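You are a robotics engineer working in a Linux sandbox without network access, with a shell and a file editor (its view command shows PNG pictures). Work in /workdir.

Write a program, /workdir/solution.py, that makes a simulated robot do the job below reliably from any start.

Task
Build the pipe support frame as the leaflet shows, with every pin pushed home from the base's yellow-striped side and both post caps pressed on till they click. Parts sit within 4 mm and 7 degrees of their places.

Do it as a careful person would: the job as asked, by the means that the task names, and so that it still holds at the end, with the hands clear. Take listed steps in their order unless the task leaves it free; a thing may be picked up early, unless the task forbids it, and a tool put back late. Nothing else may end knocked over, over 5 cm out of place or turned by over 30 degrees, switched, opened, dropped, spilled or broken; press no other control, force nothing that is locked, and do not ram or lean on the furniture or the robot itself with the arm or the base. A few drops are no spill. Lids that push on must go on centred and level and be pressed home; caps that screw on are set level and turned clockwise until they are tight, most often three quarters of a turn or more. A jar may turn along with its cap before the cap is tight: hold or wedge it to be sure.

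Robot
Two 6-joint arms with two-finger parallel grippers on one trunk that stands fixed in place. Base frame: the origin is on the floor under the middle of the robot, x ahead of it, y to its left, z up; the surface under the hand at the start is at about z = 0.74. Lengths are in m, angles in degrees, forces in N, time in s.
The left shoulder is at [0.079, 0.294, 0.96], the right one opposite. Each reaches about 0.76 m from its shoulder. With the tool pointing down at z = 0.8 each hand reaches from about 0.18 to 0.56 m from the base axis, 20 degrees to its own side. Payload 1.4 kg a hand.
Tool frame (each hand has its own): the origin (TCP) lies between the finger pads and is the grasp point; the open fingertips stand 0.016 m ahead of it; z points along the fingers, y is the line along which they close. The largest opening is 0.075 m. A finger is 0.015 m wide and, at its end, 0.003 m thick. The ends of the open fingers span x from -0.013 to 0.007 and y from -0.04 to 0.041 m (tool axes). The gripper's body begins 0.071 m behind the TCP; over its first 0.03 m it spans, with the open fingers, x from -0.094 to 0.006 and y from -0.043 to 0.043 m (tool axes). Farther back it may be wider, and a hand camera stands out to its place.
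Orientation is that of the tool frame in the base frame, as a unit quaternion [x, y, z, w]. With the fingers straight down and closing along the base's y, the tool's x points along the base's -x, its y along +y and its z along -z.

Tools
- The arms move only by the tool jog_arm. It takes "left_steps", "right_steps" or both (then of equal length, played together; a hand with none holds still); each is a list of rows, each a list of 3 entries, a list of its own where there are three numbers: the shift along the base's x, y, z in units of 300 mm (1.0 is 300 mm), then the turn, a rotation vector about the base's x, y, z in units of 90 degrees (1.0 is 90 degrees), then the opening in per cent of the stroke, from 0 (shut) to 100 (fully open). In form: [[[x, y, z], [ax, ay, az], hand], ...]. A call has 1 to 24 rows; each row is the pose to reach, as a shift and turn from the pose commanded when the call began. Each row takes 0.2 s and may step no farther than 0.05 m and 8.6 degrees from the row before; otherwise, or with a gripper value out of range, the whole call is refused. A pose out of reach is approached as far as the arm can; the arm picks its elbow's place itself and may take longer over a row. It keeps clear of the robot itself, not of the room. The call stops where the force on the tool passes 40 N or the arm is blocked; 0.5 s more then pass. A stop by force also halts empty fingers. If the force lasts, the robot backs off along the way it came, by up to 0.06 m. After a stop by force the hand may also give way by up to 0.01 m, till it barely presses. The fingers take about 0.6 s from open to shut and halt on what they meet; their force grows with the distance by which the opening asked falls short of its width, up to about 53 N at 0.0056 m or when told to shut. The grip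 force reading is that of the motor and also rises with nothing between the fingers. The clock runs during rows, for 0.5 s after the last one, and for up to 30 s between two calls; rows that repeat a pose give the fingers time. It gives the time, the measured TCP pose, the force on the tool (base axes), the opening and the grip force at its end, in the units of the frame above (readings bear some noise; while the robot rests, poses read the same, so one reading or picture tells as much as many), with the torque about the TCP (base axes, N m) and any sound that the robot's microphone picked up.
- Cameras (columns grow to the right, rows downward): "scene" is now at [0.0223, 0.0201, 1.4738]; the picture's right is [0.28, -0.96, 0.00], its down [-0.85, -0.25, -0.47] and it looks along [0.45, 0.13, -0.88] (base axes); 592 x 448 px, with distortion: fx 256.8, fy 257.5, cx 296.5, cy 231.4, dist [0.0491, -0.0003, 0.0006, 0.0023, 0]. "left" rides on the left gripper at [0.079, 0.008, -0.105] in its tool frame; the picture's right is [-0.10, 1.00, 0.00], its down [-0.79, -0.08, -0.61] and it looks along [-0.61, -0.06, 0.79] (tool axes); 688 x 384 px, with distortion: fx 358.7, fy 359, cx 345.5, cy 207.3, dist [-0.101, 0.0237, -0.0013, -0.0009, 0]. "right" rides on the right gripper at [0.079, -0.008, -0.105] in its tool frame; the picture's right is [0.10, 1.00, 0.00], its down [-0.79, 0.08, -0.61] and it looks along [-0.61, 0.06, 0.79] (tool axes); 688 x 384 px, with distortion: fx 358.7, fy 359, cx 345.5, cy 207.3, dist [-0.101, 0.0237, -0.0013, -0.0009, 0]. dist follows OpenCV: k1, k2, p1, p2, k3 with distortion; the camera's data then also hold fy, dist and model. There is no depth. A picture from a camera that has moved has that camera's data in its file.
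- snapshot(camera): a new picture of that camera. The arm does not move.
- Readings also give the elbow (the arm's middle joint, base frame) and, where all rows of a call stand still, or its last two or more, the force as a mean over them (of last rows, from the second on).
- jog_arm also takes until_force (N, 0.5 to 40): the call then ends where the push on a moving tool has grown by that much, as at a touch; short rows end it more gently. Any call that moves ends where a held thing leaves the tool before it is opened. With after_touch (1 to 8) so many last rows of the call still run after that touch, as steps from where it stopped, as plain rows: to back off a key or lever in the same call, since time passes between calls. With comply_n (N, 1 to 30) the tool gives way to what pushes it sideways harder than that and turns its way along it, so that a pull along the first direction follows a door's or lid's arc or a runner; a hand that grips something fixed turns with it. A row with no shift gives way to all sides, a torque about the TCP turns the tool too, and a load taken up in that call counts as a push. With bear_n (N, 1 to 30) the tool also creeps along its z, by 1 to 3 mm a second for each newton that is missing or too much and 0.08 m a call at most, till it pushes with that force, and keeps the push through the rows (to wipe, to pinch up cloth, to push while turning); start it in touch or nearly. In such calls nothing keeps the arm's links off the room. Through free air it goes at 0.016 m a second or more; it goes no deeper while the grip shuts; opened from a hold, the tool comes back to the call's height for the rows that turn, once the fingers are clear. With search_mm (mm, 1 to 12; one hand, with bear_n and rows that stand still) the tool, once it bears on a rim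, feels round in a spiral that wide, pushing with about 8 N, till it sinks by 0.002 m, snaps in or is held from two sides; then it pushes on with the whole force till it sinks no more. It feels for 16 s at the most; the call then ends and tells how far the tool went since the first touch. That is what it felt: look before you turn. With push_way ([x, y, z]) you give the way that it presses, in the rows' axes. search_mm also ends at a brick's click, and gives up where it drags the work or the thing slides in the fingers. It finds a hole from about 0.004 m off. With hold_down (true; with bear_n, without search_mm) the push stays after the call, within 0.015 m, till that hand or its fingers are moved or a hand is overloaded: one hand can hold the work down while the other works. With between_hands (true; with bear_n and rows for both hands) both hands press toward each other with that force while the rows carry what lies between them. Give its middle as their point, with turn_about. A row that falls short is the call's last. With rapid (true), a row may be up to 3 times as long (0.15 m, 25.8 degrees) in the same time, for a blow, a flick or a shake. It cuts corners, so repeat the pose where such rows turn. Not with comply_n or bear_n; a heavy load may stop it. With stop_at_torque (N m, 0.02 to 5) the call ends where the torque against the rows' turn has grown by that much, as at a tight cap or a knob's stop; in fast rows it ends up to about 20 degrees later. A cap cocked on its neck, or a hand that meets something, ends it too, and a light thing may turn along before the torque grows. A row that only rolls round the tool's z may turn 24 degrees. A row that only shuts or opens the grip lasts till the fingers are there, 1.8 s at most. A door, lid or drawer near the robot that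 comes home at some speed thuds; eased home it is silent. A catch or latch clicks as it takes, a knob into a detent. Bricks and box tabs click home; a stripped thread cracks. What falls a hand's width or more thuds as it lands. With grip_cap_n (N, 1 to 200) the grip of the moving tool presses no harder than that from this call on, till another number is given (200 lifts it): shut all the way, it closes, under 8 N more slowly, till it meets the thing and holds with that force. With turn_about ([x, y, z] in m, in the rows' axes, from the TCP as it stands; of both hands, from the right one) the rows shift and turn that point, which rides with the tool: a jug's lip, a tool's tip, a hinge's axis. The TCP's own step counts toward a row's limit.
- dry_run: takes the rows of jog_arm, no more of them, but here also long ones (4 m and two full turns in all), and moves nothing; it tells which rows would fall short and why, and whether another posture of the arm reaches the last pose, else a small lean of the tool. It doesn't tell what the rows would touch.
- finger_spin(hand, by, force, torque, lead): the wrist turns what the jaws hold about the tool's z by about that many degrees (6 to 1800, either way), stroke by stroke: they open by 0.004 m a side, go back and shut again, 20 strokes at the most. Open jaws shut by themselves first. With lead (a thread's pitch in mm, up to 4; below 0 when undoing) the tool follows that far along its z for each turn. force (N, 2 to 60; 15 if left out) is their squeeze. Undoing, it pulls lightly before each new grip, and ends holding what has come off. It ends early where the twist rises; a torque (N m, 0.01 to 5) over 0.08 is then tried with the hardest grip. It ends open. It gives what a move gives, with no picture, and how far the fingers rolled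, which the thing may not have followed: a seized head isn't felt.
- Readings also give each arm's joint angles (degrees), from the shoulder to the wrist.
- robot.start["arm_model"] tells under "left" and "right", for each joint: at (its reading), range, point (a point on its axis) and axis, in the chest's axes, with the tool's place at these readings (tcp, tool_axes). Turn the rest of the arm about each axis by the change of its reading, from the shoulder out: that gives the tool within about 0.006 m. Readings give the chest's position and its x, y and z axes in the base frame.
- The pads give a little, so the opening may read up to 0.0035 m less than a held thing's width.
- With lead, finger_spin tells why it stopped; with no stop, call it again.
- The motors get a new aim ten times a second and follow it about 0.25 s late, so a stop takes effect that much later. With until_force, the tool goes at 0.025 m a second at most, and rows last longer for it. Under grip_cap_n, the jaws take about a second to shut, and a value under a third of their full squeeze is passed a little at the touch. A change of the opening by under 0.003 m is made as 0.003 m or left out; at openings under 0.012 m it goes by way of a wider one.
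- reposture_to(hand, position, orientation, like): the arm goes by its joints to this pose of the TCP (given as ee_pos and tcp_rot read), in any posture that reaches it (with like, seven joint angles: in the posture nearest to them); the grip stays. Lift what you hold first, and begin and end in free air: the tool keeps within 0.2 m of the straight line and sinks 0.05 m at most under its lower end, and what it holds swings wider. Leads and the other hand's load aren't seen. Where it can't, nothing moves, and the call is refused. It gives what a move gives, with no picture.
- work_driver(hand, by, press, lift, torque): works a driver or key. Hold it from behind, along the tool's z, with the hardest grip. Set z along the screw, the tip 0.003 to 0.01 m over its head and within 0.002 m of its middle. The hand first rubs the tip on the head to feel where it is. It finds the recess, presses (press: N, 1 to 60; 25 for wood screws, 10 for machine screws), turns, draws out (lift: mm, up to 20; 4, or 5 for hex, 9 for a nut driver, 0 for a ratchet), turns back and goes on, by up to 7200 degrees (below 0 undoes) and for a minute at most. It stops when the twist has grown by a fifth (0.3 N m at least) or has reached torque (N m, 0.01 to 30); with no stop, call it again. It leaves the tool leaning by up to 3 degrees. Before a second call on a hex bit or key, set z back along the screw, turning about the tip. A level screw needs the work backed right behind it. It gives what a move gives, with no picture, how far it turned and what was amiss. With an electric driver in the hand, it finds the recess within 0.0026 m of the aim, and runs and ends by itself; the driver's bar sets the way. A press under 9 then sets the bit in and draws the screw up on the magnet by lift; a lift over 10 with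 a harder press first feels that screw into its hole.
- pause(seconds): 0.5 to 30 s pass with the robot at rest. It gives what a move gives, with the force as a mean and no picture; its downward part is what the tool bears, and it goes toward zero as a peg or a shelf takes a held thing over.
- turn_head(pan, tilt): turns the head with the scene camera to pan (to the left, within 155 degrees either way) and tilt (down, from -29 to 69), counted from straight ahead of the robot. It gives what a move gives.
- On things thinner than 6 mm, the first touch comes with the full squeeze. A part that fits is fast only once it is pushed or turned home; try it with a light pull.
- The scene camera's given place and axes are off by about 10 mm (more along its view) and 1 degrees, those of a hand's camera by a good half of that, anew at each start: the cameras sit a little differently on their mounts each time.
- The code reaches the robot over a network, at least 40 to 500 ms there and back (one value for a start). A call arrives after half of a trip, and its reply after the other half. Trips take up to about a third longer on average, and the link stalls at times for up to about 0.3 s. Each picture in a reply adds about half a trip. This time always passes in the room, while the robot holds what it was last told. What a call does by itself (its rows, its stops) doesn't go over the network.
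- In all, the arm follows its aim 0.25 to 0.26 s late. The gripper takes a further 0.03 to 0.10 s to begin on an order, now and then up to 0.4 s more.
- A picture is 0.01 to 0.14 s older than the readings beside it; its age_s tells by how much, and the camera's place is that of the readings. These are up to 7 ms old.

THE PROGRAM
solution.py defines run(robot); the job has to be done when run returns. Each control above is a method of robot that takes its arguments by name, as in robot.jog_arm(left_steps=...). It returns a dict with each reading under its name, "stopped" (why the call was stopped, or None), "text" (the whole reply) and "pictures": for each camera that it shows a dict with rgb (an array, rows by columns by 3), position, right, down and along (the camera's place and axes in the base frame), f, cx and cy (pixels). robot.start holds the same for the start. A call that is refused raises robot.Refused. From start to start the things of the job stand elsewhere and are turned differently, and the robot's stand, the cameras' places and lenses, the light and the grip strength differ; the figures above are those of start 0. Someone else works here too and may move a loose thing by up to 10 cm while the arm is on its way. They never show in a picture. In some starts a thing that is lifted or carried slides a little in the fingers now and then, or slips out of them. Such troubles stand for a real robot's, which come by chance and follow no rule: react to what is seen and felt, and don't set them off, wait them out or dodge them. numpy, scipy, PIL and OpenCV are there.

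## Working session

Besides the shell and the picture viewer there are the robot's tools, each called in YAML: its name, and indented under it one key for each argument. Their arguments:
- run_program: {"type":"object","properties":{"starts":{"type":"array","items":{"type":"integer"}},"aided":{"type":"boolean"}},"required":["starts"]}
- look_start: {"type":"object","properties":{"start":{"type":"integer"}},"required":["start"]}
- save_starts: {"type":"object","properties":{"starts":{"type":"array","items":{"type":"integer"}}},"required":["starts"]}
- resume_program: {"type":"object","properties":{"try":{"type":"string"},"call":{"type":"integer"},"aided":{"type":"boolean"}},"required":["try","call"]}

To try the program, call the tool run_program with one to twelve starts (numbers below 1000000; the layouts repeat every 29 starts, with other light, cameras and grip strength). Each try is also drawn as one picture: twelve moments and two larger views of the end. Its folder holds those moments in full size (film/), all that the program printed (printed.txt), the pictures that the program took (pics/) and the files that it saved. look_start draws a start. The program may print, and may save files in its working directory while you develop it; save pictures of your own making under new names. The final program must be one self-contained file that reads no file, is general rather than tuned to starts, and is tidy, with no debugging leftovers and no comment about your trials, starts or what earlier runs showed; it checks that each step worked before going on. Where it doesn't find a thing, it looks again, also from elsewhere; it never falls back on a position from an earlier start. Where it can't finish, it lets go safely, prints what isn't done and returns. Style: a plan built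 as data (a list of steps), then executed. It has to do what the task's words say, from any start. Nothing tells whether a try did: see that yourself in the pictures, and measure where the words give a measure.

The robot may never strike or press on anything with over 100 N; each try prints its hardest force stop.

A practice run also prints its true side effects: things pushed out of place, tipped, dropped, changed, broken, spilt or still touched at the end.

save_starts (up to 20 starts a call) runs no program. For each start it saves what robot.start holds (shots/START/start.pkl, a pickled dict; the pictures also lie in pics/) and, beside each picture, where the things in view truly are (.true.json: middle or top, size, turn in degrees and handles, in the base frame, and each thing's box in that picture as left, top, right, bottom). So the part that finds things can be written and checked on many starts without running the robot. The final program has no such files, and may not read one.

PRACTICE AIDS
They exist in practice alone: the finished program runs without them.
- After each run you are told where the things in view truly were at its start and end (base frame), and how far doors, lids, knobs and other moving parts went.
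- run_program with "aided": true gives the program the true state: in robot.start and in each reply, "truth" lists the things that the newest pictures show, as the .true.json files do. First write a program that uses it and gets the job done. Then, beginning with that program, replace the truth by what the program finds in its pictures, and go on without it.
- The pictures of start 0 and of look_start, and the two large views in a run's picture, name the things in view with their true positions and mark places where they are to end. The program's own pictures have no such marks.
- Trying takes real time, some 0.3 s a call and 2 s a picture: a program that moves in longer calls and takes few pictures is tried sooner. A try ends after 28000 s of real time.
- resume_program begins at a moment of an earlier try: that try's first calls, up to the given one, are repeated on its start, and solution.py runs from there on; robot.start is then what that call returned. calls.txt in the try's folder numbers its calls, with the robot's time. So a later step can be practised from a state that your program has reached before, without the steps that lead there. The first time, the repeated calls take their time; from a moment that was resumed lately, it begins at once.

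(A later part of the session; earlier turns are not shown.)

```bash
cd /workdir && cat src/62_find.py src/65_survey.py
```

```text
# ---------------------------------------------------------------- finding things by their colours

WOOD, GREY, RED, NEAR_RED, BLUE, AMBER, DARK, BRIGHT_LINE = range(8)
NOWHERE = np.zeros(3)
WEARERS = {RED: ("pin", "post"), NEAR_RED: ("pin", "post"), BLUE: ("cradle",),
           BRIGHT_LINE: ("pin", "post", "bar", "holder", "leaflet")}


def ramp(values, low, high):
    return np.clip(2 * (values - low) / (high - low) - 1, -1, 1)


def colour_maps(picture, blur):
    """How much each pixel is of each colour, from -1 to 1, going by the colour of the table top."""
    red, green, blue = np.moveaxis(np.log(picture.smooth + 8), 2, 0)
    tan = (red - blue > 0.3) & (np.abs(red - green - 0.27) < 0.23) & (green > 3.9)
    if tan.mean() < 0.03:
        return np.zeros((8, *red.shape), np.float32)
    warm = (red - blue) / np.median((red - blue)[tan])
    pink, bright = red - green - warm * np.median((red - green)[tan]), green - np.median(green[tan])
    reds = ramp(cv2.GaussianBlur(pink, (0, 0), 0.6), 0.03, 0.12)
    small, large = (np.ones((2 * int(size * blur) + 1,) * 2) for size in (1, 7))
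    maps = (np.minimum(ramp(warm, 0.4, 0.75), -reds),
            np.minimum(-ramp(warm, 0.35, 0.75), ramp(warm, -1.3, -0.6)),
            cv2.dilate(reds, small),
            cv2.dilate(reds, large),
            -ramp(warm, -1.1, -0.4),
            np.minimum(ramp(warm, 0.95, 1.35), -reds),
            -ramp(bright, -0.8, 0.2),
            ramp(cv2.dilate(cv2.morphologyEx(bright, cv2.MORPH_TOPHAT, large), small), 0.08, 0.3))
    return np.array([cv2.GaussianBlur(layer, (0, 0), blur / 2) for layer in maps])


class Marks:
    """Points of a thing (mm) at which a colour shows, or with a weight below 0, doesn't.

    A point counts where both of its normals face the camera, with a cosine of `slant` at least.
    """

    def __init__(self, colour, weight, points, first=NOWHERE, second=NOWHERE, slant=0.15):
        self.colour, self.weight, self.points, self.slant = colour, weight, np.array(points, float) * MM, slant
        self.normals = [np.broadcast_to(normal, self.points.shape) for normal in (first, second)]


def lattice(x, y, z):
    return list(itertools.product(x, y, z))


def halo(colour, weight, limits, margin, count=2):
    """Marks just outside a box's outline, from whichever side it is seen."""
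    limits, rows = np.array(limits, float), []
    for a, b in itertools.permutations(range(3), 2):
        for up_a, up_b, share in itertools.product((0, 1), (0, 1), (np.arange(count) + 0.5) / count):
            first, second = np.eye(3)[a] * (2 * up_a - 1), np.eye(3)[b] * (2 * up_b - 1)
            point = limits @ [1 - share, share]
            point[[a, b]] = limits[a, up_a], limits[b, up_b]
            rows.append((point + margin * (first + second), first, -second))
    return Marks(colour, weight, *map(np.array, zip(*rows)))


def post_rings():
    rows = [(apply(turn, (POST_HALF, dy, z + dz)), turn[:3, 0]) for turn in turns_about(EZ, 4) for z in RINGED_HOLES
            for dy, dz in ((-6.5, 0), (6.5, 0), (0, -6.5), (0, 6.5))]
    return Marks(RED, 3, *map(np.array, zip(*rows)), slant=0.4)


LETTERING = [Marks(BRIGHT_LINE, 0.7 * side, lattice(np.arange(-30, 31, 4), (-44 * side, -38 * side), [PLATE])) for side in (1, -1)]
# The turns that leave a thing looking much the same.
REVERSALS = {"base": spin(EZ, 180), "post": shift(z=sum(RINGED_HOLES) * MM) @ spin(EX, 180)}
MARKS = {
    "post": [Marks(NEAR_RED, 0.5, lattice([0], [0], RINGED_HOLES)),
             Marks(BRIGHT_LINE, 1, [(x, y, POST_LENGTH) for x in (-14, 0, 14) for y in (-14, 0, 14) if x or y], EZ, slant=0.8),
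             Marks(DARK, 0.5, lattice((-4, 4), (-4, 4), [POST_LENGTH]), EZ, slant=0.8), post_rings(),
             Marks(RED, -1, lattice([0], [0], (15, 30, 100, 170, 180))),
             Marks(GREY, 1, [(x, y, POST_LENGTH) for x in (-13.5, 0, 13.5) for y in (-13.5, 0, 13.5)]),
             Marks(DARK, 0.5, lattice((-10, 10), (-10, 10), [3])), halo(WOOD, 0.5, square(0, POST_HALF, 0, POST_LENGTH), 6)],
    "leaflet": [Marks(GREY, 1, lattice([0], (-195, 0, 195), (12, 70))),
                Marks(GREY, 1.5, lattice([0], np.arange(-200, 201, 50), (8, 40, 140, 270))),
                Marks(WOOD, 1, lattice([-12], np.arange(-200, 201, 40), [-5])),
                Marks(WOOD, 1, lattice([0], (-225, 225), (10, 35, 60)))],
    "base": [Marks(GREY, 1, lattice((-125, 0, 125), (-42, 42), [PLATE])),
             Marks(GREY, 1, lattice(np.linspace(-133, 133, 7), (-48, 0, 48), [PLATE])),
             halo(GREY, -2, ((-140, 140), (-55, 55), (0, PLATE)), 7, 4),
             Marks(DARK, 0.5, lattice((-POST_X, POST_X), (-8, 8), (30, 50))), *LETTERING],
    "bar": [Marks(GREY, 1, lattice((-70, -25, 25, 70), [0], [BAR_HEIGHT])),
            Marks(GREY, 1, lattice((-65, -35, -15, 15, 35, 65), (-9, 9), [BAR_HEIGHT])),
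            Marks(GREY, 1, lattice((-118, -100, -82, 82, 100, 118), (-18, 18), [BAR_HEIGHT])
                  + lattice((-118, 118), [0], [BAR_HEIGHT])),
            halo(GREY, -2, ((-120, 120), (-17, 17), (0, BAR_HEIGHT)), 7, 4),
            Marks(DARK, 0.5, lattice((-POST_X, POST_X), (-5, 5), [22]))],
    "rack": [Marks(RED, 3, lattice((-35, -25), (-52, 0, 52), [23])), Marks(RED, -1, lattice([-30], (-78, -26, 26, 78), [23])),
             Marks(GREY, 2, lattice((-10, 5, 30), (-52, 0, 52), [23])), Marks(WOOD, 1, lattice((0, 30), (-26, 26), [5]))],
    "holder": [Marks(AMBER, 2, lattice((-9, 9), (-9, 9), (15, 33))), Marks(DARK, 2, lattice((-9, 9), (-9, 9), (15, 33))),
               halo(DARK, -2, square(0, 21, 5, 36), 6), Marks(BRIGHT_LINE, 1, lattice((-28, 28), (-28, 28), [5.5]))],
    "cradle": [Marks(BLUE, 2, lattice((-15, 15), (-13, 13), (14, 22))), halo(BLUE, -1, ((-22, 22), (-19.5, 19.5), (0, 30)), 4)],
    "cap": [Marks(GREY, 2, lattice((-13, 13), (-13, 13), (12, 20))), halo(GREY, -2, square(0, 18, CAP_PLUG - 3, CAP_HEIGHT), 5),
            Marks(DARK, 1, lattice((-13, 13), (-13, 13), (10, 16)))],
    "pin": [Marks(RED, 2, lattice((-37, -23), (-3, 3), [0])), halo(RED, -1, ((-PIN_TIP, PIN_HEAD), (-8, 8), (-8, 8)), 6),
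            Marks(GREY, 2, lattice(np.arange(-12, 37, 6), [0], [0])),
            Marks(BRIGHT_LINE, 1, lattice(np.arange(-12, 37, 6), [0], [0]))],
}


class Sighting:
    """A picture as colours, with what is known to stand at each pixel and how far off."""

    def __init__(self, bench, picture):
        self.bench, self.picture = bench, picture
        width, height = picture.size
        self.rays = picture.rays(np.mgrid[:height, :width][::-1].reshape(2, -1).T).reshape(height, width, 3)
        self.camera = self.depths = self.owners = None
        self.redraw()
        self.maps = colour_maps(picture, max(0.7, 1.5 * MM * picture.focal[0] / (self.camera[2, 3] - TABLE + 0.05)))

    def redraw(self):
        bench, arm = self.bench, self.picture.arm
        self.camera = bench.eye(self.picture).mean
        self.depths, self.owners = np.full(self.rays.shape[:2], np.inf), np.full(self.rays.shape[:2], -1)
        screens = bench.screens(arm) + ([(arm.tool, hand_solids(round(arm.width)), MM)] if arm else [])
        for owner, (place, solids, margin) in enumerate(screens):
            local = inverse(place) @ self.camera
            for solid in solids if solids is not SHAPES["rack"].solids else ():
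                corners = apply(inverse(local), solid.corners)
                pixels = self.picture.project(corners)
                low, high = np.maximum([pixels.min(axis=0) - 12, pixels.max(axis=0) + 12], 0).astype(int)
                window = np.s_[low[1]:high[1], low[0]:high[0]] if corners[:, 2].min() > 0.02 else np.s_[:, :]
                rays = self.rays[window]
                if rays.size and corners[:, 2].max() > 0:
                    depths = 2 * solid.entry(local[:3, 3], apply(local, 2 * rays.reshape(-1, 3)), margin + 2 * MM)
                    depths = depths.reshape(rays.shape[:2])
                    self.owners[window][depths < self.depths[window]] = owner
                    self.depths[window] = np.minimum(self.depths[window], depths)

    def read(self, thing, marks, turn, spots):
        """For a thing turned so, at each of the spots: how some marks agree, the share that shows, and whether any could."""
        eye = (self.camera[:3, 3] - spots - turn[:3, 3]) @ turn[:3, :3]
        facing = np.all([unit(eye) @ normal.T >= marks.slant * normal.any(axis=1) for normal in marks.normals], axis=0)
        points = (apply(turn, marks.points) - self.camera[:3, 3]) @ self.camera[:3, :3] + (spots @ self.camera[:3, :3])[:, None]
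        pixels = np.rint(self.picture.project(points)).astype(int)
        inside = np.clip(pixels, 0, self.picture.size - 1)
        at = inside[..., 1], inside[..., 0]
        free = self.depths[at] > (points[..., 2] if marks.colour in WEARERS else 9)
        free &= ~np.isin(self.owners[at], [i for i, other in enumerate(self.bench.things) if other.kind in WEARERS.get(marks.colour, ())])
        if thing in self.bench.things:
            free |= self.owners[at] == self.bench.things.index(thing)
        shows = facing & free & (inside == pixels).all(axis=2) & (points[..., 2] > 0.02)
        count = np.maximum(facing.sum(axis=1), 1)
        return (self.maps[marks.colour][at] * shows).sum(axis=1) / count * marks.weight, shows.sum(axis=1) / count, facing.any(axis=1)

    def rate(self, thing, place):
        """How well the colours that show agree with a thing at place (-1 to 1), and the share of it that shows."""
        scores, shares, live = np.hstack([self.read(thing, marks, place, np.zeros((1, 3))) for marks in MARKS[thing.kind]])
        weights = live * np.abs([marks.weight for marks in MARKS[thing.kind]])
        return scores.sum() / max(shares @ weights, 1e-6), min(shares[0], shares @ weights / weights.sum())

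    def lead(self, thing, place):
        """By how much (-2 to 2) the colours favour a thing at place over the same thing reversed."""
        if thing.kind == "base":
            return sum(self.read(thing, marks, place, np.zeros((1, 3)))[0][0] for marks in LETTERING) / 0.7
        local = inverse(self.camera) @ place
        local = settle(self.picture, DRILLING, local, local, spread(20, (10, 10, 2))).place
        return self.footing(local) - self.footing(local @ REVERSALS["post"])

    def footing(self, local):
        """How plainly (-1 to 1) a post's metal goes on past its first hole as it does at the foot: 24 mm, not 20."""
        face = min((local @ turn for turn in turns_about(EZ, 4)), key=lambda face: face[:3, 0] @ face[:3, 3])
        points = apply(face, np.array(lattice([POST_HALF], (-8, -4, 0, 4, 8), POST_HOLES[0] - np.array((16, 22, 27)))) * MM)
        shows = self.picture.shows(points).reshape(-1, 3).all(axis=1)
        pixels = self.picture.project(points).reshape(-1, 3, 2)
        metal, between, beyond = np.swapaxes(np.log(self.picture.sample(pixels) + 8), 0, 1)
        plain = np.minimum(np.linalg.norm(pixels[:, 0] - pixels[:, 2], axis=1) / 8, 1) ** 2
        step = beyond - metal
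        return np.mean(shows * plain * np.clip(((beyond + metal - 2 * between) * step).sum(axis=1) / ((step ** 2).sum(axis=1) + 0.1), -1, 1))

    def likely_places(self, thing, lie, spots):
        """Unlike places whose colours suit a thing, the best first, among a lie's turns at some spots."""
        found, (key, *others) = [], MARKS[thing.kind]
        seen = self.picture.project(apply(inverse(self.camera), spots))
        spots = spots[((seen > -30) & (seen < self.picture.size + 30)).all(axis=1)]
        for turn in lie.turns():
            scores = self.read(thing, key, turn, spots)[0]
            live = np.flatnonzero(scores > 0.2 * key.weight)
            scores = scores[live] + sum(self.read(thing, marks, turn, spots[live])[0] for marks in others)
            found += [(scores[i], turn, spots[live[i]]) for i in np.argsort(-scores)[:40]]
        places, total = [], sum(abs(marks.weight) for marks in MARKS[thing.kind])
        for score, turn, spot in sorted(found, key=lambda entry: -entry[0])[:1500]:
            place = pose(spot) @ turn
            if score > 0.15 * total and all(np.abs(apply(place - other, thing.shape.skin)).max() > 0.012 for other in places):
                places.append(place)
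                yield place


# ---------------------------------------------------------------- knowing where everything is

COUNTS = {"rack": 2, "post": 2, "leaflet": 1, "base": 1, "bar": 2, "holder": 2, "cradle": 2, "cap": 2, "pin": 6}
ORDER = "rack", "pin", "leaflet", "base", "post", "bar", "holder", "cradle", "cap", "pin"
LANDMARKS = "base", "rack", "bar"
HEAD_VIEWS = (0, 58), (12, 62), (-12, 55)
GRID = 4 * MM
CLOSE = 0.48
JOB_MARGIN = 0.23


@dataclass
class Lie:
    """Some ways in which a kind of thing may lie."""
    rests: list
    yaws: range
    support: float      # the share of its edges that has to show
    stride: int = 1     # how coarsely to look
    tip: float = 0.05   # how far it may tip, in degrees
    two_ways: bool = False

    def turns(self):
        return [spin(EZ, yaw) @ rest for rest in self.rests for yaw in self.yaws]

    def doubt(self, mm):
        return spread((mm, mm, 0.3 + self.tip), (self.tip, self.tip, self.yaws.step))


@dataclass
class Find:
    worth: float
    lie: Lie
    place: np.ndarray
    found: Fit
    sure: bool


def leaning_post(degrees):
    height = POST_LENGTH / 2 * abs(np.sin(degrees * DEG)) + POST_HALF * np.cos(degrees * DEG)
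    return shift(z=height * MM) @ spin(EY, 90 - degrees) @ shift(z=-POST_LENGTH / 2 * MM)


def leaning_pin(degrees):
    return shift(z=(PIN_TIP * abs(np.sin(degrees * DEG)) + (2 if degrees > 0 else 8)) * MM) @ spin(EY, degrees)


LIES = {
    "rack": [Lie([np.eye(4)], range(-3, 4, 3), 0.4)],
    "post": [Lie(RESTS["post"][:1], range(0, 90, 13), 0.5),
             Lie([leaning_post(degrees) for degrees in (0, -15, 15, -30, 30, 45)], range(0, 360, 8), 0.58, tip=8, two_ways=True)],
    "leaflet": [Lie([spin(EY, LEAFLET_LEAN)], range(-24, 25, 3), 0.5, stride=2, tip=0.5)],
    "base": [Lie([np.eye(4)], range(0, 360, 5), 0.55, stride=2, two_ways=True)],
    "bar": [Lie(RESTS["bar"][:1], range(0, 180, 4), 0.62), Lie(RESTS["bar"][1:], range(0, 180, 4), 0.66)],
    "holder": [Lie([np.eye(4)], range(-3, 4, 3), 0.4)],
    "cradle": [Lie(RESTS["cradle"][:1], range(0, 180, 15), 0.55), Lie(RESTS["cradle"][1:], range(0, 360, 15), 0.55)],
    "cap": [Lie(RESTS["cap"][:1], range(0, 90, 15), 0.65), Lie(RESTS["cap"][1:2], range(0, 90, 15), 0.65),
            Lie(RESTS["cap"][2:], range(0, 360, 15), 0.75, tip=5)],
    "pin": [Lie([RESTS["pin"][0], *map(leaning_pin, (-15, -30, 20))], range(0, 360, 10), 0.55, tip=6)],
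}
IN_RACK = Lie([np.eye(4)], range(0, 1, 3), 0.5, tip=1)


class Surveyor:
    def __init__(self, bench):
        self.bench, self.belief = bench, bench.belief
        self.head_views, self.vacated = itertools.cycle(HEAD_VIEWS), []
        self.grid = np.stack(np.meshgrid(np.arange(0.12, 0.85, GRID), np.arange(-0.8, 0.8, GRID), TABLE, indexing="ij"), -1)[:, :, 0]

    def map_table(self, sighting):
        """Takes the table top to be the least rectangle round its wood."""
        wood = sighting.read(None, Marks(WOOD, 1, [NOWHERE]), np.eye(4), self.grid.reshape(-1, 3))[0] > 0.3
        wood = cv2.morphologyEx(wood.reshape(self.grid.shape[:2]).astype(np.uint8), cv2.MORPH_OPEN, np.ones((5, 5)))
        count, labels = cv2.connectedComponents(wood)
        if count < 2:
            raise Setback("the table isn't to be seen")
        top = self.grid[labels == 1 + np.bincount(labels.flat)[1:].argmax(), :2]
        self.bench.table_edges = ConvexHull(cv2.boxPoints(cv2.minAreaRect(top.astype(np.float32)))).equations

    def fence_off(self):
        """Keeps the hands off the other job, which lies beyond the left rack."""
        end = max(self.bench.place(rack)[1, 3] for rack in self.bench.of_kind("rack")) + JOB_MARGIN
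        self.bench.table_edges = np.vstack([self.bench.table_edges, (0, 1, 0.04 - end)])
        self.bench.keep_out = [(np.eye(4), np.array([((0, 1), (end, 1), (TABLE, TABLE + 0.06)),
                                                     ((0.35, 1), (end + 0.15, 1), (TABLE, TABLE + 0.3))]))]

    def candidates(self, sighting, thing):
        """For each way in which the thing may lie, the likeliest first: that way, and the places that its colours suit."""
        if thing.kind == "pin":
            seats = [self.bench.place(rack) @ seat for rack in self.bench.of_kind("rack") for seat in RACK_SEATS]
            yield IN_RACK, [seat for seat in seats if np.prod(sighting.rate(thing, seat)) > 0.1]
            if len(self.bench.of_kind("post")) < COUNTS["post"]:
                return
        others = [other for other in self.bench.things if other is not thing and other.kind in ("base", "bar", "holder", thing.kind)]
        others += self.bench.of_kind({"holder": "rack", "post": "pin"}.get(thing.kind))
        obstacles = Obstacles([(shift(z=-2.5 * MM) @ place, bulk) for place, bulk in self.bench.bodies(others)])
        for lie in LIES[thing.kind]:
            spots = self.grid[::lie.stride, ::lie.stride].reshape(-1, 3)
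            places = sighting.likely_places(thing, lie, spots[self.bench.table_room(spots) > -0.03])
            apart = (place for place in places if obstacles.room([(place[None], 0.85 * thing.shape.skin, 0)])[0] > -2 * MM)
            turns = (np.eye(4), REVERSALS[thing.kind]) if lie.two_ways else (np.eye(4),)
            yield lie, (place @ turn for place in itertools.islice(apart, 6) for turn in turns)

    def appraise(self, sighting, thing, lie, place):
        """Fits a thing near a place that its colours suit; gives None if the picture doesn't bear it out."""
        bench, picture, camera = self.bench, sighting.picture, sighting.camera
        sight = place[:3, 3] - camera[:3, 3]
        cov = lie.doubt(3 * lie.stride) + block_diag(np.outer(sight, sight) / 80 ** 2, spread(0, (0.7, 0.7, 0))[3:, 3:])
        bench.screen_off(picture, camera, bench.screens(picture.arm, [thing]), place, thing.shape, 20)
        shape = FULL_RACK if thing.kind == "rack" else thing.shape
        found = fit(picture, shape, inverse(camera) @ place, in_axes(place, cov))
        score, share = sighting.rate(thing, camera @ found.place)
        close = bool(picture.arm) and np.linalg.norm(sight) < CLOSE
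        needed = lie.support * (1 if picture.arm else 0 if lie is IN_RACK else 0.9)
        if share > 0.4 and score > 0.3 and found.support >= needed and found.points > 40:
            lead = sighting.lead(thing, camera @ found.place) if lie.two_ways else 0
            sure = close and share > 0.6 and (lead > 0.3 or not lie.two_ways)
            return Find(found.worth + 0.5 * score + 0.3 * share + 0.2 * min(lead, 0), lie, place, found, sure)

    def search(self, sighting, thing):
        """Puts a thing where a picture shows it best; gives whether it does show it."""
        best, known = None, thing in self.bench.things and thing.kind != "leaflet"
        for lie, places in self.candidates(sighting, thing):
            finds = filter(None, (self.appraise(sighting, thing, lie, place) for place in places))
            find = max((find for find in finds if find.sure or not known), key=lambda find: find.worth, default=None)
            if find and (not best or find.worth > best.worth + (0.12 if find.sure else 0.25)):
                best = find
            if best and (best.worth > 1.3 or lie is IN_RACK):
                break
        if best:
            self.bench.put(thing, None, best.place, in_axes(best.place, best.lie.doubt(30)))
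            guess = self.bench.eye(sighting.picture).inverse() @ self.bench.guess(thing)
            self.belief.learn(guess, best.found, FIT_FLOOR if best.sure else spread(2, 1.5))
            thing.credit = int(best.sure or thing.kind in ("rack", "leaflet"))
            sighting.redraw()
        return bool(best)

    def review(self, sighting, thing):
        """Checks a thing against a picture. One that isn't sure is found afresh from close by, or given up."""
        place = self.bench.place(thing)
        score, share = sighting.rate(thing, place)
        if share > 0.7 and score < 0.1:
            thing.credit = min(thing.credit, 0) - 1
        close = sighting.picture.arm and np.linalg.norm((sighting.camera - place)[:3, 3]) < CLOSE
        if share > 0.7 and thing.credit < 1 and (close or thing.kind == "leaflet") and not self.search(sighting, thing):
            thing.credit -= 1
            if thing.credit < -2:
                self.vacated.append(place[:3, 3])
                self.bench.lose(thing)
                sighting.redraw()

    def scan(self, sighting, kinds=ORDER):
        """Checks the things of some kinds against a picture, and looks in it for those that are missing."""
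        for kind in kinds:
            for thing in self.bench.of_kind(kind):
                if thing.parent is None and (kind not in ("rack", "holder") or thing.credit < 1):
                    self.review(sighting, thing)
            while sum(thing.credit >= 0 for thing in self.bench.of_kind(kind)) < COUNTS[kind]:
                if not self.search(sighting, Thing(kind)):
                    break
            if sum(thing.credit > 0 for thing in self.bench.of_kind(kind)) >= COUNTS[kind]:
                for thing in self.bench.of_kind(kind):
                    if thing.credit < 1:
                        self.bench.lose(thing)
                        sighting.redraw()

    def unknown(self):
        """The layer over the table in which things may stand unseen, and distances to look from."""
        tall = len(self.bench.of_kind("post")) < COUNTS["post"]
        layer = np.array([((0.17, 1), (-1, 1), (TABLE, TABLE + (POST_LENGTH * MM if tall else 0.04)))])
        return [(np.eye(4), layer)], np.array((0.36, 0.43) if tall else (0.27, 0.33))

    def overview(self):
        pan, tilt = next(self.head_views)
        self.bench.robot.turn_head(pan=pan, tilt=tilt)
        return Sighting(self.bench, self.bench.snap())

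    def first_look(self):
        """Takes both hands up and aside, and finds what the scene camera can."""
        for arm in self.bench.arms:
            if not arm.parked:
                arm.glide(shift(z=max(0, 0.99 - arm.tool[2, 3])) @ arm.tool)
                arm.swing(arm.solve(arm.parking))
        sighting = self.overview()
        self.map_table(sighting)
        self.scan(sighting, ["rack"])
        if self.bench.of_kind("rack"):
            self.fence_off()
        self.scan(sighting)
        for kind in ("rack", "base", "leaflet"):
            if len(self.bench.of_kind(kind)) < COUNTS[kind]:
                raise Setback(f"a {kind} isn't to be seen")

    def calibrate(self):
        """Lets each hand's camera look at the bench from unlike postures, which shows the flaws of its arm."""
        bench = self.bench
        base = bench.of_kind("base")[0]
        for arm in bench.arms:
            bench.other(arm).park()
            rack = max(bench.of_kind("rack"), key=lambda thing: arm.side * bench.place(thing)[1, 3])
            visited, pictures, seen = [], [], 0
            for target in (base, base, rack, base, rack, base):
                layer, distances = self.unknown()
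                tools = bench.viewpoints(arm, bench.place(target)[:3, 3], distances + 0.04, layer)
                joints = arm.solve(tools)
                if visited:
                    novelty = np.linalg.norm(joints[:, None] - visited, axis=2).min(axis=1)
                else:
                    novelty = -np.linalg.norm(joints - arm.joints, axis=1)
                if len(tools):
                    arm.travel(tools[novelty.argmax()], layer)
                visited.append(arm.joints)
                pictures.append(bench.snap(arm))
                if bench.measure(pictures[-1], target):
                    seen += 1
                    for thing in bench.things:
                        if thing is not target and thing.kind in LANDMARKS:
                            bench.measure(pictures[-1], thing)
            bench.measure_hand(arm, pictures)
            if seen < 3:
                raise Setback(f"the {arm.name} hand's camera doesn't find the base")
        bench.caution = 1

    def peer_at(self, shape, place):
        """Scans a hand's picture from where as much as can be of a shape at place would show."""
        bench, point = self.bench, apply(place, shape.skin.mean(axis=0))
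        there = [thing for thing in bench.things if thing.shape is shape and gap(bench.place(thing), place)[0] < MM]
        views, (layer, distances) = [], self.unknown()
        for arm in bench.arms:
            picture, screens = bench.lenses[arm.name], bench.screens(arm, there)
            tools = bench.viewpoints(arm, point, distances, layer) if arm.side * point[1] > -0.1 else []
            for tool in tools:
                camera = tool @ self.belief.means[arm, "camera"]
                bench.screen_off(picture, camera, screens, place, shape)
                share = Outline(picture, shape, inverse(camera) @ place).share
                views.append((share - 0.3 * gap(tool, arm.tool)[0] + 0.15 * bench.rng.random(), arm, tool))
        if views:
            _, arm, tool = max(views, key=lambda view: view[0])
            bench.other(arm).park()
            arm.opening = STROKE
            arm.travel(tool, layer)
            picture = bench.snap(arm)
            for thing in bench.things:
                if thing.credit > 0 and thing.kind != "leaflet":
                    bench.measure(picture, thing)
            self.scan(Sighting(bench, picture), [kind for kind in ORDER if kind != "leaflet"])

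    def look_closer(self):
        """Looks at each thing that isn't sure from close by, and then all over the table while a part is missing."""
        bench = self.bench
        sweep = self.grid[33::45, ::55].reshape(-1, 3)
        sweep = sorted(sweep[bench.table_room(sweep) > -0.03], key=lambda point: point[1])
        tries = Counter()
        for _ in range(40):
            unsure = [thing for thing in bench.things if thing.credit < 1 and tries[thing] < 4]
            if unsure:
                hand = min(bench.arms, key=lambda arm: arm.parked).tool
                thing = min(unsure, key=lambda thing: gap(bench.place(thing), hand)[0])
                tries[thing] += 1
                self.peer_at(thing.shape, bench.place(thing))
            elif sweep and any(len(bench.of_kind(kind)) < COUNTS[kind] for kind in (*GRIPS, "holder")):
                self.peer_at(SHAPES["cap"], pose((self.vacated or sweep).pop()))
            else:
                break
        self.vacated = []

    def look_round(self):
        self.scan(self.overview())
        self.look_closer()
```

```bash
cd /workdir && cat src/60_grips.py src/75_base.py; cat tools/tail.py
```

```text
# ---------------------------------------------------------------- ways to hold the parts, and their places

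PAD = np.array([-1, 0, 6]) * MM
FINGERTIP = np.array([1, 0, 16]) * MM


class Grips:
    """The ways to hold or push a kind of part: the tool's poses in its axes, its widths there (mm) and their costs.

    Each way comes from a spot (point in mm, turn of the jaws, width, cost) and a lean about the line
    along which the jaws close. The twins are the turns that leave the part looking the same.
    """

    def __init__(self, spots, leans, best_lean, twins, contact=PAD):
        ways = [(pose(np.array(point) * MM) @ tool_turn(turn, lean) @ pose(-contact), width,
                 cost + min(((abs(lean) - best_lean) / 50) ** 2, 2)) for point, turn, width, cost in spots for lean in leans]
        self.holds, self.widths, self.costs = map(np.array, zip(*ways))
        self.twins, self.every = np.array(twins), np.ones(len(ways), bool)


def turns_about(axis, count):
    return [spin(axis, 360 * i / count) for i in range(count)]


# How far (degrees) the jaws may be off level as they close: on a part that is to be carried, or only to be dragged.
CANTS = np.array((0, -9, 9))
STEEP_CANTS = np.array((-17, 17, -25, 25))
ALL_ROUND = *range(-165, -60, 15), *range(-60, 61, 10), *range(75, 181, 15)
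GRIPS = {
    "post": Grips([((0, 0, z), 0, 30, cost) for z, cost in ((168, 0), (148, 0), (117, 0.2), (85, 0.5))],
                  ALL_ROUND, 20, turns_about(EZ, 4)),
    "bar": Grips([((x, 0, 18), 0, 30, (x / 35) ** 2) for x in (-58, -40, -30, -15, 15, 30, 40, 58)],
                 range(-40, 41, 8), 0, turns_about(EZ, 2)),
    "pin": Grips([((-33, 0, 5), 0, 18, 0), ((-36, 0, 5), 0, 18, 0.5), ((-34, 0, 7.5), 0, 18, 1), ((-30, 0, 7.5), 180, 18, 1)],
                 (-30, -20, -10, 0, 10, *range(20, 51, 5)), 35, turns_about(EX, 36)),
    "cradle": Grips([((0, 0, 20), 0, 39, 0), ((0, 0, 27), 90, 44, 0.3)], ALL_ROUND, 10, turns_about(EZ, 2)),
    "cap": Grips([((0, 0, 18), 0, 36, 0)], ALL_ROUND, 10, turns_about(EZ, 4)),
}
PUSHES = {
    "post": Grips([((0, 0, POST_LENGTH), 0, 24, 0)], range(-20, 21, 10), 0, turns_about(EZ, 4), contact=FINGERTIP),
    "bar": Grips([((x, 0, BAR_HEIGHT), 0, 12, abs(x) / 10) for x in (-30, -15, 15, 30)], range(-30, 31, 10), 0,
                 turns_about(EZ, 2), contact=FINGERTIP),
    "pin": Grips([((-PIN_TIP - 2, 0, 0), 0, 0, 0)], range(30, 76, 5), 55, turns_about(EX, 36), contact=FINGERTIP),
    "cradle": Grips([((0, 0, 22), 0, 0, 0)], range(-30, 31, 10), 0, turns_about(EZ, 4), contact=FINGERTIP),
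    "cap": Grips([((0, 0, CAP_HEIGHT), 0, 0, 0)], range(-20, 21, 5), 0, turns_about(EZ, 24), contact=FINGERTIP),
}
# How each kind can lie on the table; the first is the one from which it is built in.
RESTS = {
    "post": [np.eye(4), shift(-0.095, 0, 0.015) @ spin(EY, 90)],
    "bar": [np.eye(4), shift(0, 0.015, 0.02) @ spin(EX, 90)],
    "pin": [shift(z=0.0069) @ spin(EY, 5.6)],
    "cradle": [np.eye(4), shift(z=0.03) @ spin(EX, 180), shift(0, 0.015, 0.0195) @ spin(EX, 90),
               shift(-0.015, 0, 0.022) @ spin(EY, 90)],
    "cap": [np.eye(4), shift(z=0.023) @ spin(EX, 180), shift(-0.012, 0, 0.018) @ spin(EY, 90)],
}


@dataclass(eq=False)
class Slot:
    """A part's place in the base's axes. It slides in by `travel` (m) along `way`, led by the parts in `led_by`."""
    name: str
    kind: str
    place: np.ndarray
    way: np.ndarray
    travel: float
    led_by: tuple = ()
    part: Thing = None


def post_slot(side):
    return Slot(f"{SIDES[side]} post", "post", shift(side * POST_X * MM, 0, PLATE * MM), -EZ, (SOCKET_TOP - PLATE) * MM)


def pin_slot(post, hole):
    in_socket = PLATE + hole < SOCKET_TOP
    face = SOCKET_HALF if in_socket else POST_HALF
    place = post.place @ shift(0, (-face - PIN_SHOULDER) * MM, hole * MM) @ spin(EZ, 90)
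    return Slot(f"pin at {hole} mm in the {post.name}", "pin", place, EY, (PIN_TIP - PIN_SHOULDER) * MM,
                () if in_socket else (post,))


def bar_slot(name, posts, hole):
    return Slot(f"{name} crossbar", "bar", shift(z=(PLATE + hole + HOLE) * MM), -EZ, (POST_LENGTH - hole - HOLE) * MM, posts)


def cradle_slot(bar):
    place = bar.place @ shift(z=(BAR_HEIGHT - CRADLE_LEGS) * MM)
    return Slot(f"cradle on the {bar.name}", "cradle", place, -EZ, CRADLE_LEGS * MM, (bar,))


def cap_slot(post):
    place = post.place @ shift(z=(POST_LENGTH - CAP_PLUG) * MM)
    return Slot(f"cap on the {post.name}", "cap", place, -EZ, CAP_PLUG * MM, (post,))


SIDES = {-1: "left", 1: "right"}


def leaflet_slots():
    """The places in the order in which the leaflet fills them."""
    posts = tuple(post_slot(side) for side in SIDES)
    lower, upper = (bar_slot(name, posts, hole) for name, hole in zip(("lower", "upper"), RINGED_HOLES))
    return [*posts,
            *(pin_slot(post, POST_HOLES[0]) for post in posts),
            *(pin_slot(post, RINGED_HOLES[0]) for post in posts),
            lower,
            cradle_slot(lower),
            *(pin_slot(post, RINGED_HOLES[1]) for post in posts),
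            upper,
            cradle_slot(upper),
            *(cap_slot(post) for post in posts)]


HOVER = 0.012
PLAY = 14


def by_width(grips, chosen, rate):
    """Costs for the chosen ways to hold, rated in groups of one width; inf for the others."""
    costs = None
    for width in np.unique(grips.widths[chosen]):
        group = np.flatnonzero(chosen & (grips.widths == width))
        found = rate(grips.holds[group], width)
        costs = np.full((len(chosen), *found.shape[1:]), np.inf) if costs is None else costs
        costs[group] = found
    return costs


def pick_sweeps(place, holds, twins, cants):
    """Tool poses up from a part at place, by hold, twin, cant, way out and distance. Steep jaws grip less deep."""
    tools = place @ twins @ holds[:, None]
    axes = unit(np.cross(tools[..., :3, 1], EZ))
    turns = Rotation.from_rotvec((axes[:, :, None] * cants[:, None] * DEG).reshape(-1, 3)).as_matrix()
    canted = np.repeat(tools[:, :, None], len(cants), axis=2) @ pose(PAD)
    canted[..., :3, :3] = turns.reshape(*canted.shape[:3], 3, 3) @ canted[..., :3, :3]
    backs = shifts(-PAD - 0.5 * MM * np.maximum(np.abs(cants) - CANTS.max(), 0)[:, None] * EZ)
    return ways_out((canted @ backs).reshape(-1, 4, 4), 0.05).reshape(*tools.shape[:2], len(cants), 3, 4, 4, 4)


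def pick_costs(arm, grips, place, obstacles, chosen, cants):
    """What it costs to take a part from place, by hold, twin, cant and way in."""
    def rate(holds, width):
        sweeps = pick_sweeps(place, holds, grips.twins, cants)
        cost = np.full(sweeps.shape[:4], np.inf)
        jaws = sweeps[:, :, 0, 0, 0, 2, :3]
        live = (np.abs(jaws[..., 1]) < (0.3 if len(grips.twins) > 4 else 0.72)) & (jaws[..., 2] < 0.1)
        if live.any():
            cost[live] = arm.rate(sweeps[live].reshape(-1, 4, 4, 4), obstacles, width + PLAY).reshape(-1, *cost.shape[2:])
        return cost + (8 * jaws[..., 1, None, None]) ** 2 + (cants[:, None] / 9.0) ** 2

    return by_width(grips, chosen, rate)


def put_sweeps(goals, way, travel, holds):
    """Tool poses from a part's goals back out of its place, by hold, goal and distance."""
    backs = shifts(-way * np.r_[np.linspace(0, travel, 2 + int(travel / 0.03)), travel + HOVER][:, None])
    return backs @ (goals @ holds[:, None])[:, :, None]


def put_costs(arm, grips, goals, way, travel, obstacles, chosen):
    """What it costs to bring a part to each of some goals, by hold and goal."""
    def rate(holds, width):
        sweeps = put_sweeps(goals, way, travel, holds)
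        return arm.rate(sweeps.reshape(-1, *sweeps.shape[2:]), obstacles, width + 8).reshape(sweeps.shape[:2])

    return by_width(grips, chosen, rate)


# ---------------------------------------------------------------- sliding the base into a good place

SOCKET_HOLDS = [(side, shift(side * POST_X * MM, 0, 0.046) @ tool_turn(turn, lean) @ pose(-PAD), ((lean - 10) / 40) ** 2)
                for side in (-1, 1) for turn in (0, 90, 180, 270) for lean in (-10, 10, 30, 45)]
SOCKET_OPENING = 2 * SOCKET_HALF + 20
FOOTPRINT = np.array([((-140, 140), (-55, 55), (0, 200))]) * MM
WORK_AREA = np.array([((-170, 170), (-120, 100), (0, 200))]) * MM


def flat_pose(x, y, yaw):
    return shift(x, y, TABLE) @ spin(EZ, yaw)


def flat_line(*corners):
    """Poses on the table through some corners (x, y, yaw), close together."""
    legs = [np.linspace(a, b, 2 + int(np.linalg.norm((b - a) / [0.012, 0.012, 6])))[1:]
            for a, b in zip(np.array(corners), np.array(corners[1:]))]
    return np.array([flat_pose(*point) for point in np.vstack([corners[:1], *legs])])


def beads_of(arm, joints):
    """Balls that cover an arm and its hand at each posture: their middles and their radii."""
    frames = arm.frames(joints)
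    hand = [(6, np.array([(x, y, z) for x in (-70, -15) for y in (-22, 22) for z in (-65,)] + [(-15, 0, -15)]) * MM, 0.036)]
    parts = [(joint, points[::2], radius) for joint, points, radius in arm.limbs] + hand
    middles = [points @ np.swapaxes(frames[:, joint, :3, :3], 1, 2) + frames[:, joint, None, :3, 3] for joint, points, _ in parts]
    return np.hstack(middles), np.hstack([[radius] * len(points) for _, points, radius in parts])


@dataclass
class Haul:
    """A stretch of the base's way, with each arm's hold in the base's axes."""
    path: np.ndarray
    holds: dict


class Mover:
    """Slides the heavy base over the table, one hand on each socket."""

    def __init__(self, bench, base):
        self.bench, self.base = bench, base

    def hauls(self, path):
        """Splits a way into the fewest stretches that the hands can do without a new grip, or gives None."""
        obstacles = self.bench.obstacles(but=[self.base, *(thing for thing in self.bench.things if thing.loose)])
        tools = path @ np.array([hold for _, hold, _ in SOCKET_HOLDS])[:, None]
        sweeps = np.stack([tools, shift(z=0.035) @ tools], axis=2).reshape(-1, 2, 4, 4)
        left, right = self.bench.arms
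        costs = [arm.rate(sweeps, obstacles, SOCKET_OPENING, 0.012, 0.03).reshape(tools.shape[:2]) for arm in (left, right)]
        balls = [[beads_of(arm, arm.solve(run)) if np.isfinite(cost).any() else None for run, cost in zip(tools, rated)]
                 for arm, rated in zip((left, right), costs)]
        pairs = {}
        for (i, a), (j, b) in itertools.product(enumerate(SOCKET_HOLDS), repeat=2):
            cost = costs[0][i] + costs[1][j] + a[2] + b[2]
            live = np.isfinite(cost)
            if a[0] != b[0] and live.any():
                (here, near), (there, far) = balls[0][i], balls[1][j]
                apart = (np.linalg.norm(here[live, :, None] - there[live, None], axis=3) - near[:, None] - far).min(axis=(1, 2))
                cost[live] += np.where(apart > 0.025, np.clip(2 - apart / 0.03, 0, None), np.inf)
                pairs[i, j] = cost
        best = {0: (0, [])}
        for start in range(len(path) - 1):
            for (i, j), cost in pairs.items() if start in best else ():
                worst = np.maximum.accumulate(cost[start:])
                for end in start + 1 + np.flatnonzero(np.isfinite(worst[1:])):
                    total = best[start][0] + 5 + worst[end - start]
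                    if total < best.get(end, (np.inf,))[0]:
                        haul = Haul(path[start:end + 1], {left: SOCKET_HOLDS[i][1], right: SOCKET_HOLDS[j][1]})
                        best[end] = total, best[start][1] + [haul]
        return best.get(len(path) - 1, (np.inf, None))

    def plan(self, goal):
        """The hauls that bring the base to goal (x, y, yaw), turning it on a free patch where need be."""
        place = self.bench.place(self.base)
        start = np.array([*place[:2, 3], heading(place)])
        least = min(0.012, self.bench.gap_to_fixtures(self.base, place) - 2 * MM)
        turn, ways = wrap(goal[2] - start[2]), []
        for yaw in start[2] + np.array([turn, turn - 360 * np.sign(turn)][:1 + (abs(turn) > 120)]):
            end = (*goal[:2], yaw)
            ways.append(flat_line(start, end))
            for x, y in itertools.product((0.34, 0.37, 0.4, 0.43), goal[1] + np.array([-0.06, -0.03, 0, 0.03, 0.06])):
                ways.append(flat_line(start, (x, y, start[2]), (x, y, yaw), end))
        ways = [(len(path) / 8 + 2 * len(self.bench.loose_in([(step, FOOTPRINT) for step in path])), path) for path in ways
                if self.bench.gap_to_fixtures(self.base, path) > least]
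        plans = []
        for cost, path in sorted(ways, key=lambda way: way[0]):
            more, hauls = self.hauls(path)
            if hauls:
                plans.append((cost + more, hauls))
            if len(plans) == 3:
                break
        if not plans:
            raise Setback("the hands can't bring the base into place")
        return min(plans, key=lambda plan: plan[0])[1]

    def swept(self, hauls):
        """The boxes that the base and the hands pass through."""
        bodies = [(step, FOOTPRINT) for haul in hauls for step in haul.path]
        for haul in hauls:
            for arm, hold in haul.holds.items():
                bodies += arm.swept(haul.path[::2] @ hold)
        return bodies

    def felt(self, haul):
        """The base's pose on the table, (x, y, yaw), as the hands that hold it tell."""
        own = np.array([apply(hold, PAD) for hold in haul.holds.values()])
        pads = np.array([apply(arm.tool, PAD) for arm in haul.holds])
        yaw = (np.arctan2(*(pads[1] - pads[0])[1::-1]) - np.arctan2(*(own[1] - own[0])[1::-1])) / DEG
        return np.array([*pads.mean(axis=0)[:2], yaw])

    def lead(self, haul, path):
        self.bench.jog({arm: arm.solve(path @ hold) for arm, hold in haul.holds.items()}, touching=True)

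    def haul(self, haul):
        """Grips both sockets, slides the base along a stretch, and lets go."""
        bench, base = self.bench, self.base
        for arm in bench.arms:
            arm.park()
        for arm, hold in haul.holds.items():
            arm.opening = STROKE
            arm.travel(shift(z=0.035) @ bench.place(base) @ hold)
            self.find_again(arm)
        for arm, hold in haul.holds.items():
            arm.opening = SOCKET_OPENING
            arm.retreat = shift(z=0.035) @ bench.place(base) @ hold
            arm.glide(arm.retreat)
            arm.settle(bench.place(base) @ hold, 1.5)
        for arm in haul.holds:
            arm.set_grip(0, touching=True)
            if abs(arm.width - 2 * SOCKET_HALF) > 5:
                raise Setback("the fingers miss the base's socket")
        path = haul.path.copy()
        fade = np.linspace(1, 0, len(path))[:, None] * step_between(path[0], bench.place(base))
        path = np.array([nudge(step, off) for step, off in zip(path, fade)])
        try:
            self.lead(haul, np.array([step for a, b in zip(path, path[1:]) for step in line_between(a, b, 7, 3.1)]))
            aim = path[-1]
            for _ in range(4):
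                miss = step_between(flat_pose(*self.felt(haul)), path[-1]) * [1, 1, 0, 0, 0, 1]
                if np.linalg.norm(miss[:3]) < 3 * MM and abs(miss[5]) < 1.5 * DEG:
                    break
                aim, before = nudge(aim, 0.8 * miss), aim
                self.lead(haul, line_between(before, aim, 4, 2))
        finally:
            place = flat_pose(*self.felt(haul))
            bench.put(base, None, place, spread((4, 4, 0.2), (0.05, 0.05, 2)))
            self.lead(haul, np.array([place] * 3))
            for arm in haul.holds:
                arm.set_grip(SOCKET_OPENING)
                arm.glide(shift(z=0.035) @ arm.tool)
                arm.retreat = None
        for arm in haul.holds:
            arm.set_grip(STROKE)
            bench.look(arm, base, NUDGED / 9)

    def find_again(self, arm):
        before = self.bench.place(self.base)
        if not self.bench.look(arm, self.base, NUDGED / 4) or gap(before, self.bench.place(self.base))[0] > 0.02:
            self.base.credit = 0
            raise Setback("the base isn't where it was")


# ---- development only
import pickle, time, traceback, zlib
np.set_printoptions(precision=2, suppress=True, linewidth=200)
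KIND={'frame base':'base','frame post':'post','frame crossbar':'bar','frame pin':'pin','pipe cradle':'cradle','post cap':'cap'}
CALLS=[]; NOTES=[]; FITS=[]; BENCH=[]; EYES={}
def note(*a): NOTES.append(f'[{len(CALLS)}] '+' '.join(str(x) for x in a))
class Logged:
    def __init__(s,robot): s.robot=robot; s.start=robot.start; s.Refused=robot.Refused
    def __getattr__(s,name):
        def call(**kw):
            r=getattr(s.robot,name)(**kw); CALLS.append((name,kw,r))
            extra=[l for l in r['text'].split('\n') if any(w in l for w in ('heard','stopped','reach','thud','left the'))and not l.startswith('stops so far')]
            if extra: note('!!',extra)
            if name=='snapshot' and 'truth' in r and BENCH: compare(r['truth'])
            return r
        return call
def true_pose(t):
    k=KIND[t['name']]; h={'pin':0,'base':.0285,'post':.095,'bar':.015,'cradle':.015,'cap':.0115}[k]
    P=pose(t['centre'])@spin(EZ,t['yaw'])
    if k=='pin': return P@spin(EZ,90)@spin(EY,t['tilt']-90)
    return P@spin(EX,t['tilt'])@shift(z=-h)
MID={'pin':0,'base':.0285,'post':.095,'bar':.015,'cradle':.015,'cap':.0115}
LAST={}
def compare(T):
    b=BENCH[0]
    for arm in b.arms:
        if arm.load:
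            P=b.place(arm.load)@shift(z=MID[arm.load.kind]); c=[t for t in T if KIND.get(t['name'])==arm.load.kind]
            if c:
                t=min(c,key=lambda t:np.linalg.norm(t['centre']-P[:3,3]))
                ax=P[:3,0 if arm.load.kind=='pin' else 2]
                note('     truth-belief',arm.load.kind,((t['centre']-P[:3,3])/MM).round(0),'tilt',t['tilt'],round(np.degrees(np.arccos(ax[2])),1),'yaw',t['yaw'],round(heading(P)-90*(arm.load.kind=='pin'),1))
def mmdeg(s): return np.r_[s[:3]/MM,s[3:]/DEG].round(1)
_match=Bench.match
def match(self,picture,thing,slack=0):
    eye=self.eye(picture); prior=(eye.inverse()@self.guess(thing)).mean
    f=_match(self,picture,thing,slack); EYES[picture.call]=eye.mean
    if f.points>=12:
        FITS.append(dict(call=picture.call,kind=thing.kind,prior=prior,place=f.place,support=f.support,points=f.points,surprise=f.surprise,wide=np.ndim(slack)>0,held=isinstance(thing.parent,Arm),eye=picture.arm and picture.arm.name,blockers=[(p,[x.corners for x in so],m) for p,so,m in picture.blockers]))
        if not np.ndim(slack): note('   fit',picture.call+1,picture.arm and picture.arm.name,thing.kind,'held' if isinstance(thing.parent,Arm) else '',f'n{f.points} sup {f.support:.2f} sur {f.surprise:.1f}',mmdeg(step_between(prior,f.place)))
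    return f
Bench.match=match
_snap=Bench.snap
def snap(self,arm=None):
    p=_snap(self,arm); p.call=len(CALLS)-1; return p
Bench.snap=snap
_follow=Bench.follow
def follow(self,pictures,thing,slack):
    a=self.belief.means[thing]; m=_follow(self,pictures,thing,slack)
    if m: note('  MOVED',thing.kind,mmdeg(step_between(a,self.belief.means[thing])))
    return m
Bench.follow=follow
def traced(cls,name,show=lambda *a:'',after=None):
    old=getattr(cls,name)
    def new(self,*a,**k):
        if show: note(name,show(self,*a))
        r=old(self,*a,**k)
        if after: note(' ',name,'->',after(self,r,*a))
        return r
    setattr(cls,name,new)
xyz=lambda g:g[:3,3].round(3).tolist()
traced(Arm,'travel',lambda s,g,*a:f'{s.name} {xyz(g)}')
traced(Arm,'probe',None,lambda s,r,g,w,*a:f'short {r/MM:.1f} side {(np.cross((g-s.tool)[:3,3],w)/MM).round(1)}')
traced(Arm,'lean',None,lambda s,r,t,p,f:f'{np.linalg.norm(f):.0f} N read {r[s.name+"_wrist_force"]} off {mmdeg(step_between(t,s.tool))}')
traced(Handler,'take',lambda s,g:f'{g.arm.name} {g.part.kind} cost {g.cost:.1f} hold {g.hold} {(GRIPS[g.part.kind].holds[g.hold]@pose(PAD))[:3,3]*1000} lean {np.degrees(np.arccos(-GRIPS[g.part.kind].holds[g.hold][2,2])):.0f} twin {g.twin} cant {g.cant} way {g.way}')
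traced(Handler,'drag_out',lambda s,p:p.kind,lambda s,r,p:f'{r} {xyz(s.bench.place(p))}')
traced(Handler,'set_down',lambda s,a,p:f'{a.load.kind} {xyz(p)}')
traced(Builder,'mount',lambda s,sl:'======== '+sl.name)
traced(Builder,'inspect',None,lambda s,r,sl:f'{sl.name} {np.round(r,1)}')
traced(Builder,'doubts_at_mouth',None,lambda s,r,*a:np.round(np.array(r)/MM,2))
traced(Builder,'ease',None,lambda s,r,p:f'{xyz(p)} {heading(p):.0f} {r:.1f}')
traced(Mover,'haul',lambda s,h:f'======== {xyz(h.path[0])} {heading(h.path[0]):.0f} to {xyz(h.path[-1])} {heading(h.path[-1]):.0f}',lambda s,r,h:f'{xyz(s.bench.place(s.base))} {heading(s.bench.place(s.base)):.1f}')
traced(Mover,'felt',None,lambda s,r,h:r.round(3).tolist())
_print=print
SAID=[]
def print(*a):
    note('PRINT',*a); t=' '.join(map(str,a)).replace(' up with its striped side to the robot','')[:85]
    if (t not in SAID and len(SAID)<6) or t.startswith(('Not','The')): _print(f'[{len(CALLS)}]',t.replace('fit the ','').replace(' mm in the','')[:70])
    SAID.append(t)
_init=Bench.__init__
def init(self,robot): _init(self,robot); BENCH.append(self)
Bench.__init__=init
def dump():
    for n,k,r in CALLS:
        for p in r.get('pictures',{}).values():
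            if n!='snapshot': p.pop('rgb',None)
    pickle.dump(dict(calls=CALLS,fits=FITS,eyes=EYES),open('log.pkl','wb')); open('notes.txt','w').write('\n'.join(NOTES)+'\n')
_run=run
def run(robot):
    t0=time.process_time()
    try: _run(Logged(robot))
    except Exception: note(traceback.format_exc()); _print(traceback.format_exc()[-600:])
    finally: _print('cpu',round(time.process_time()-t0),'calls',len(CALLS)); dump()
BUILDER=[]; DUMPS=[0]
_binit=Builder.__init__
def binit(self,*a): _binit(self,*a); BUILDER.append(self)
Builder.__init__=binit
class _P(pickle.Pickler):
    def persistent_id(s,o):
        if isinstance(o,Shape): return ([k for k,v in SHAPES.items() if v is o]+[None])[0] and 'S:'+[k for k,v in SHAPES.items() if v is o][0]
        if isinstance(o,Logged): return 'robot'
        if isinstance(o,type) and o.__name__ in globals() and globals()[o.__name__] is o and o.__module__==Arm.__module__: return 'C:'+o.__name__
        if type(o).__name__=='function' and o.__name__=='<lambda>': return 'lambda'
_sinit=Setback.__init__
def sinit(self,*a):
    Exception.__init__(self,*a)
    if DUMPS[0]<8 and BUILDER:
        import sys
        DUMPS[0]+=1; loc={k:v for k,v in sys._getframe(1).f_locals.items() if not callable(v)}
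        try: _P(open(f'state_{len(CALLS)}.pkl','wb')).dump((BUILDER[0],loc))
        except Exception as e: note('dump failed',e)
Setback.__init__=sinit
```

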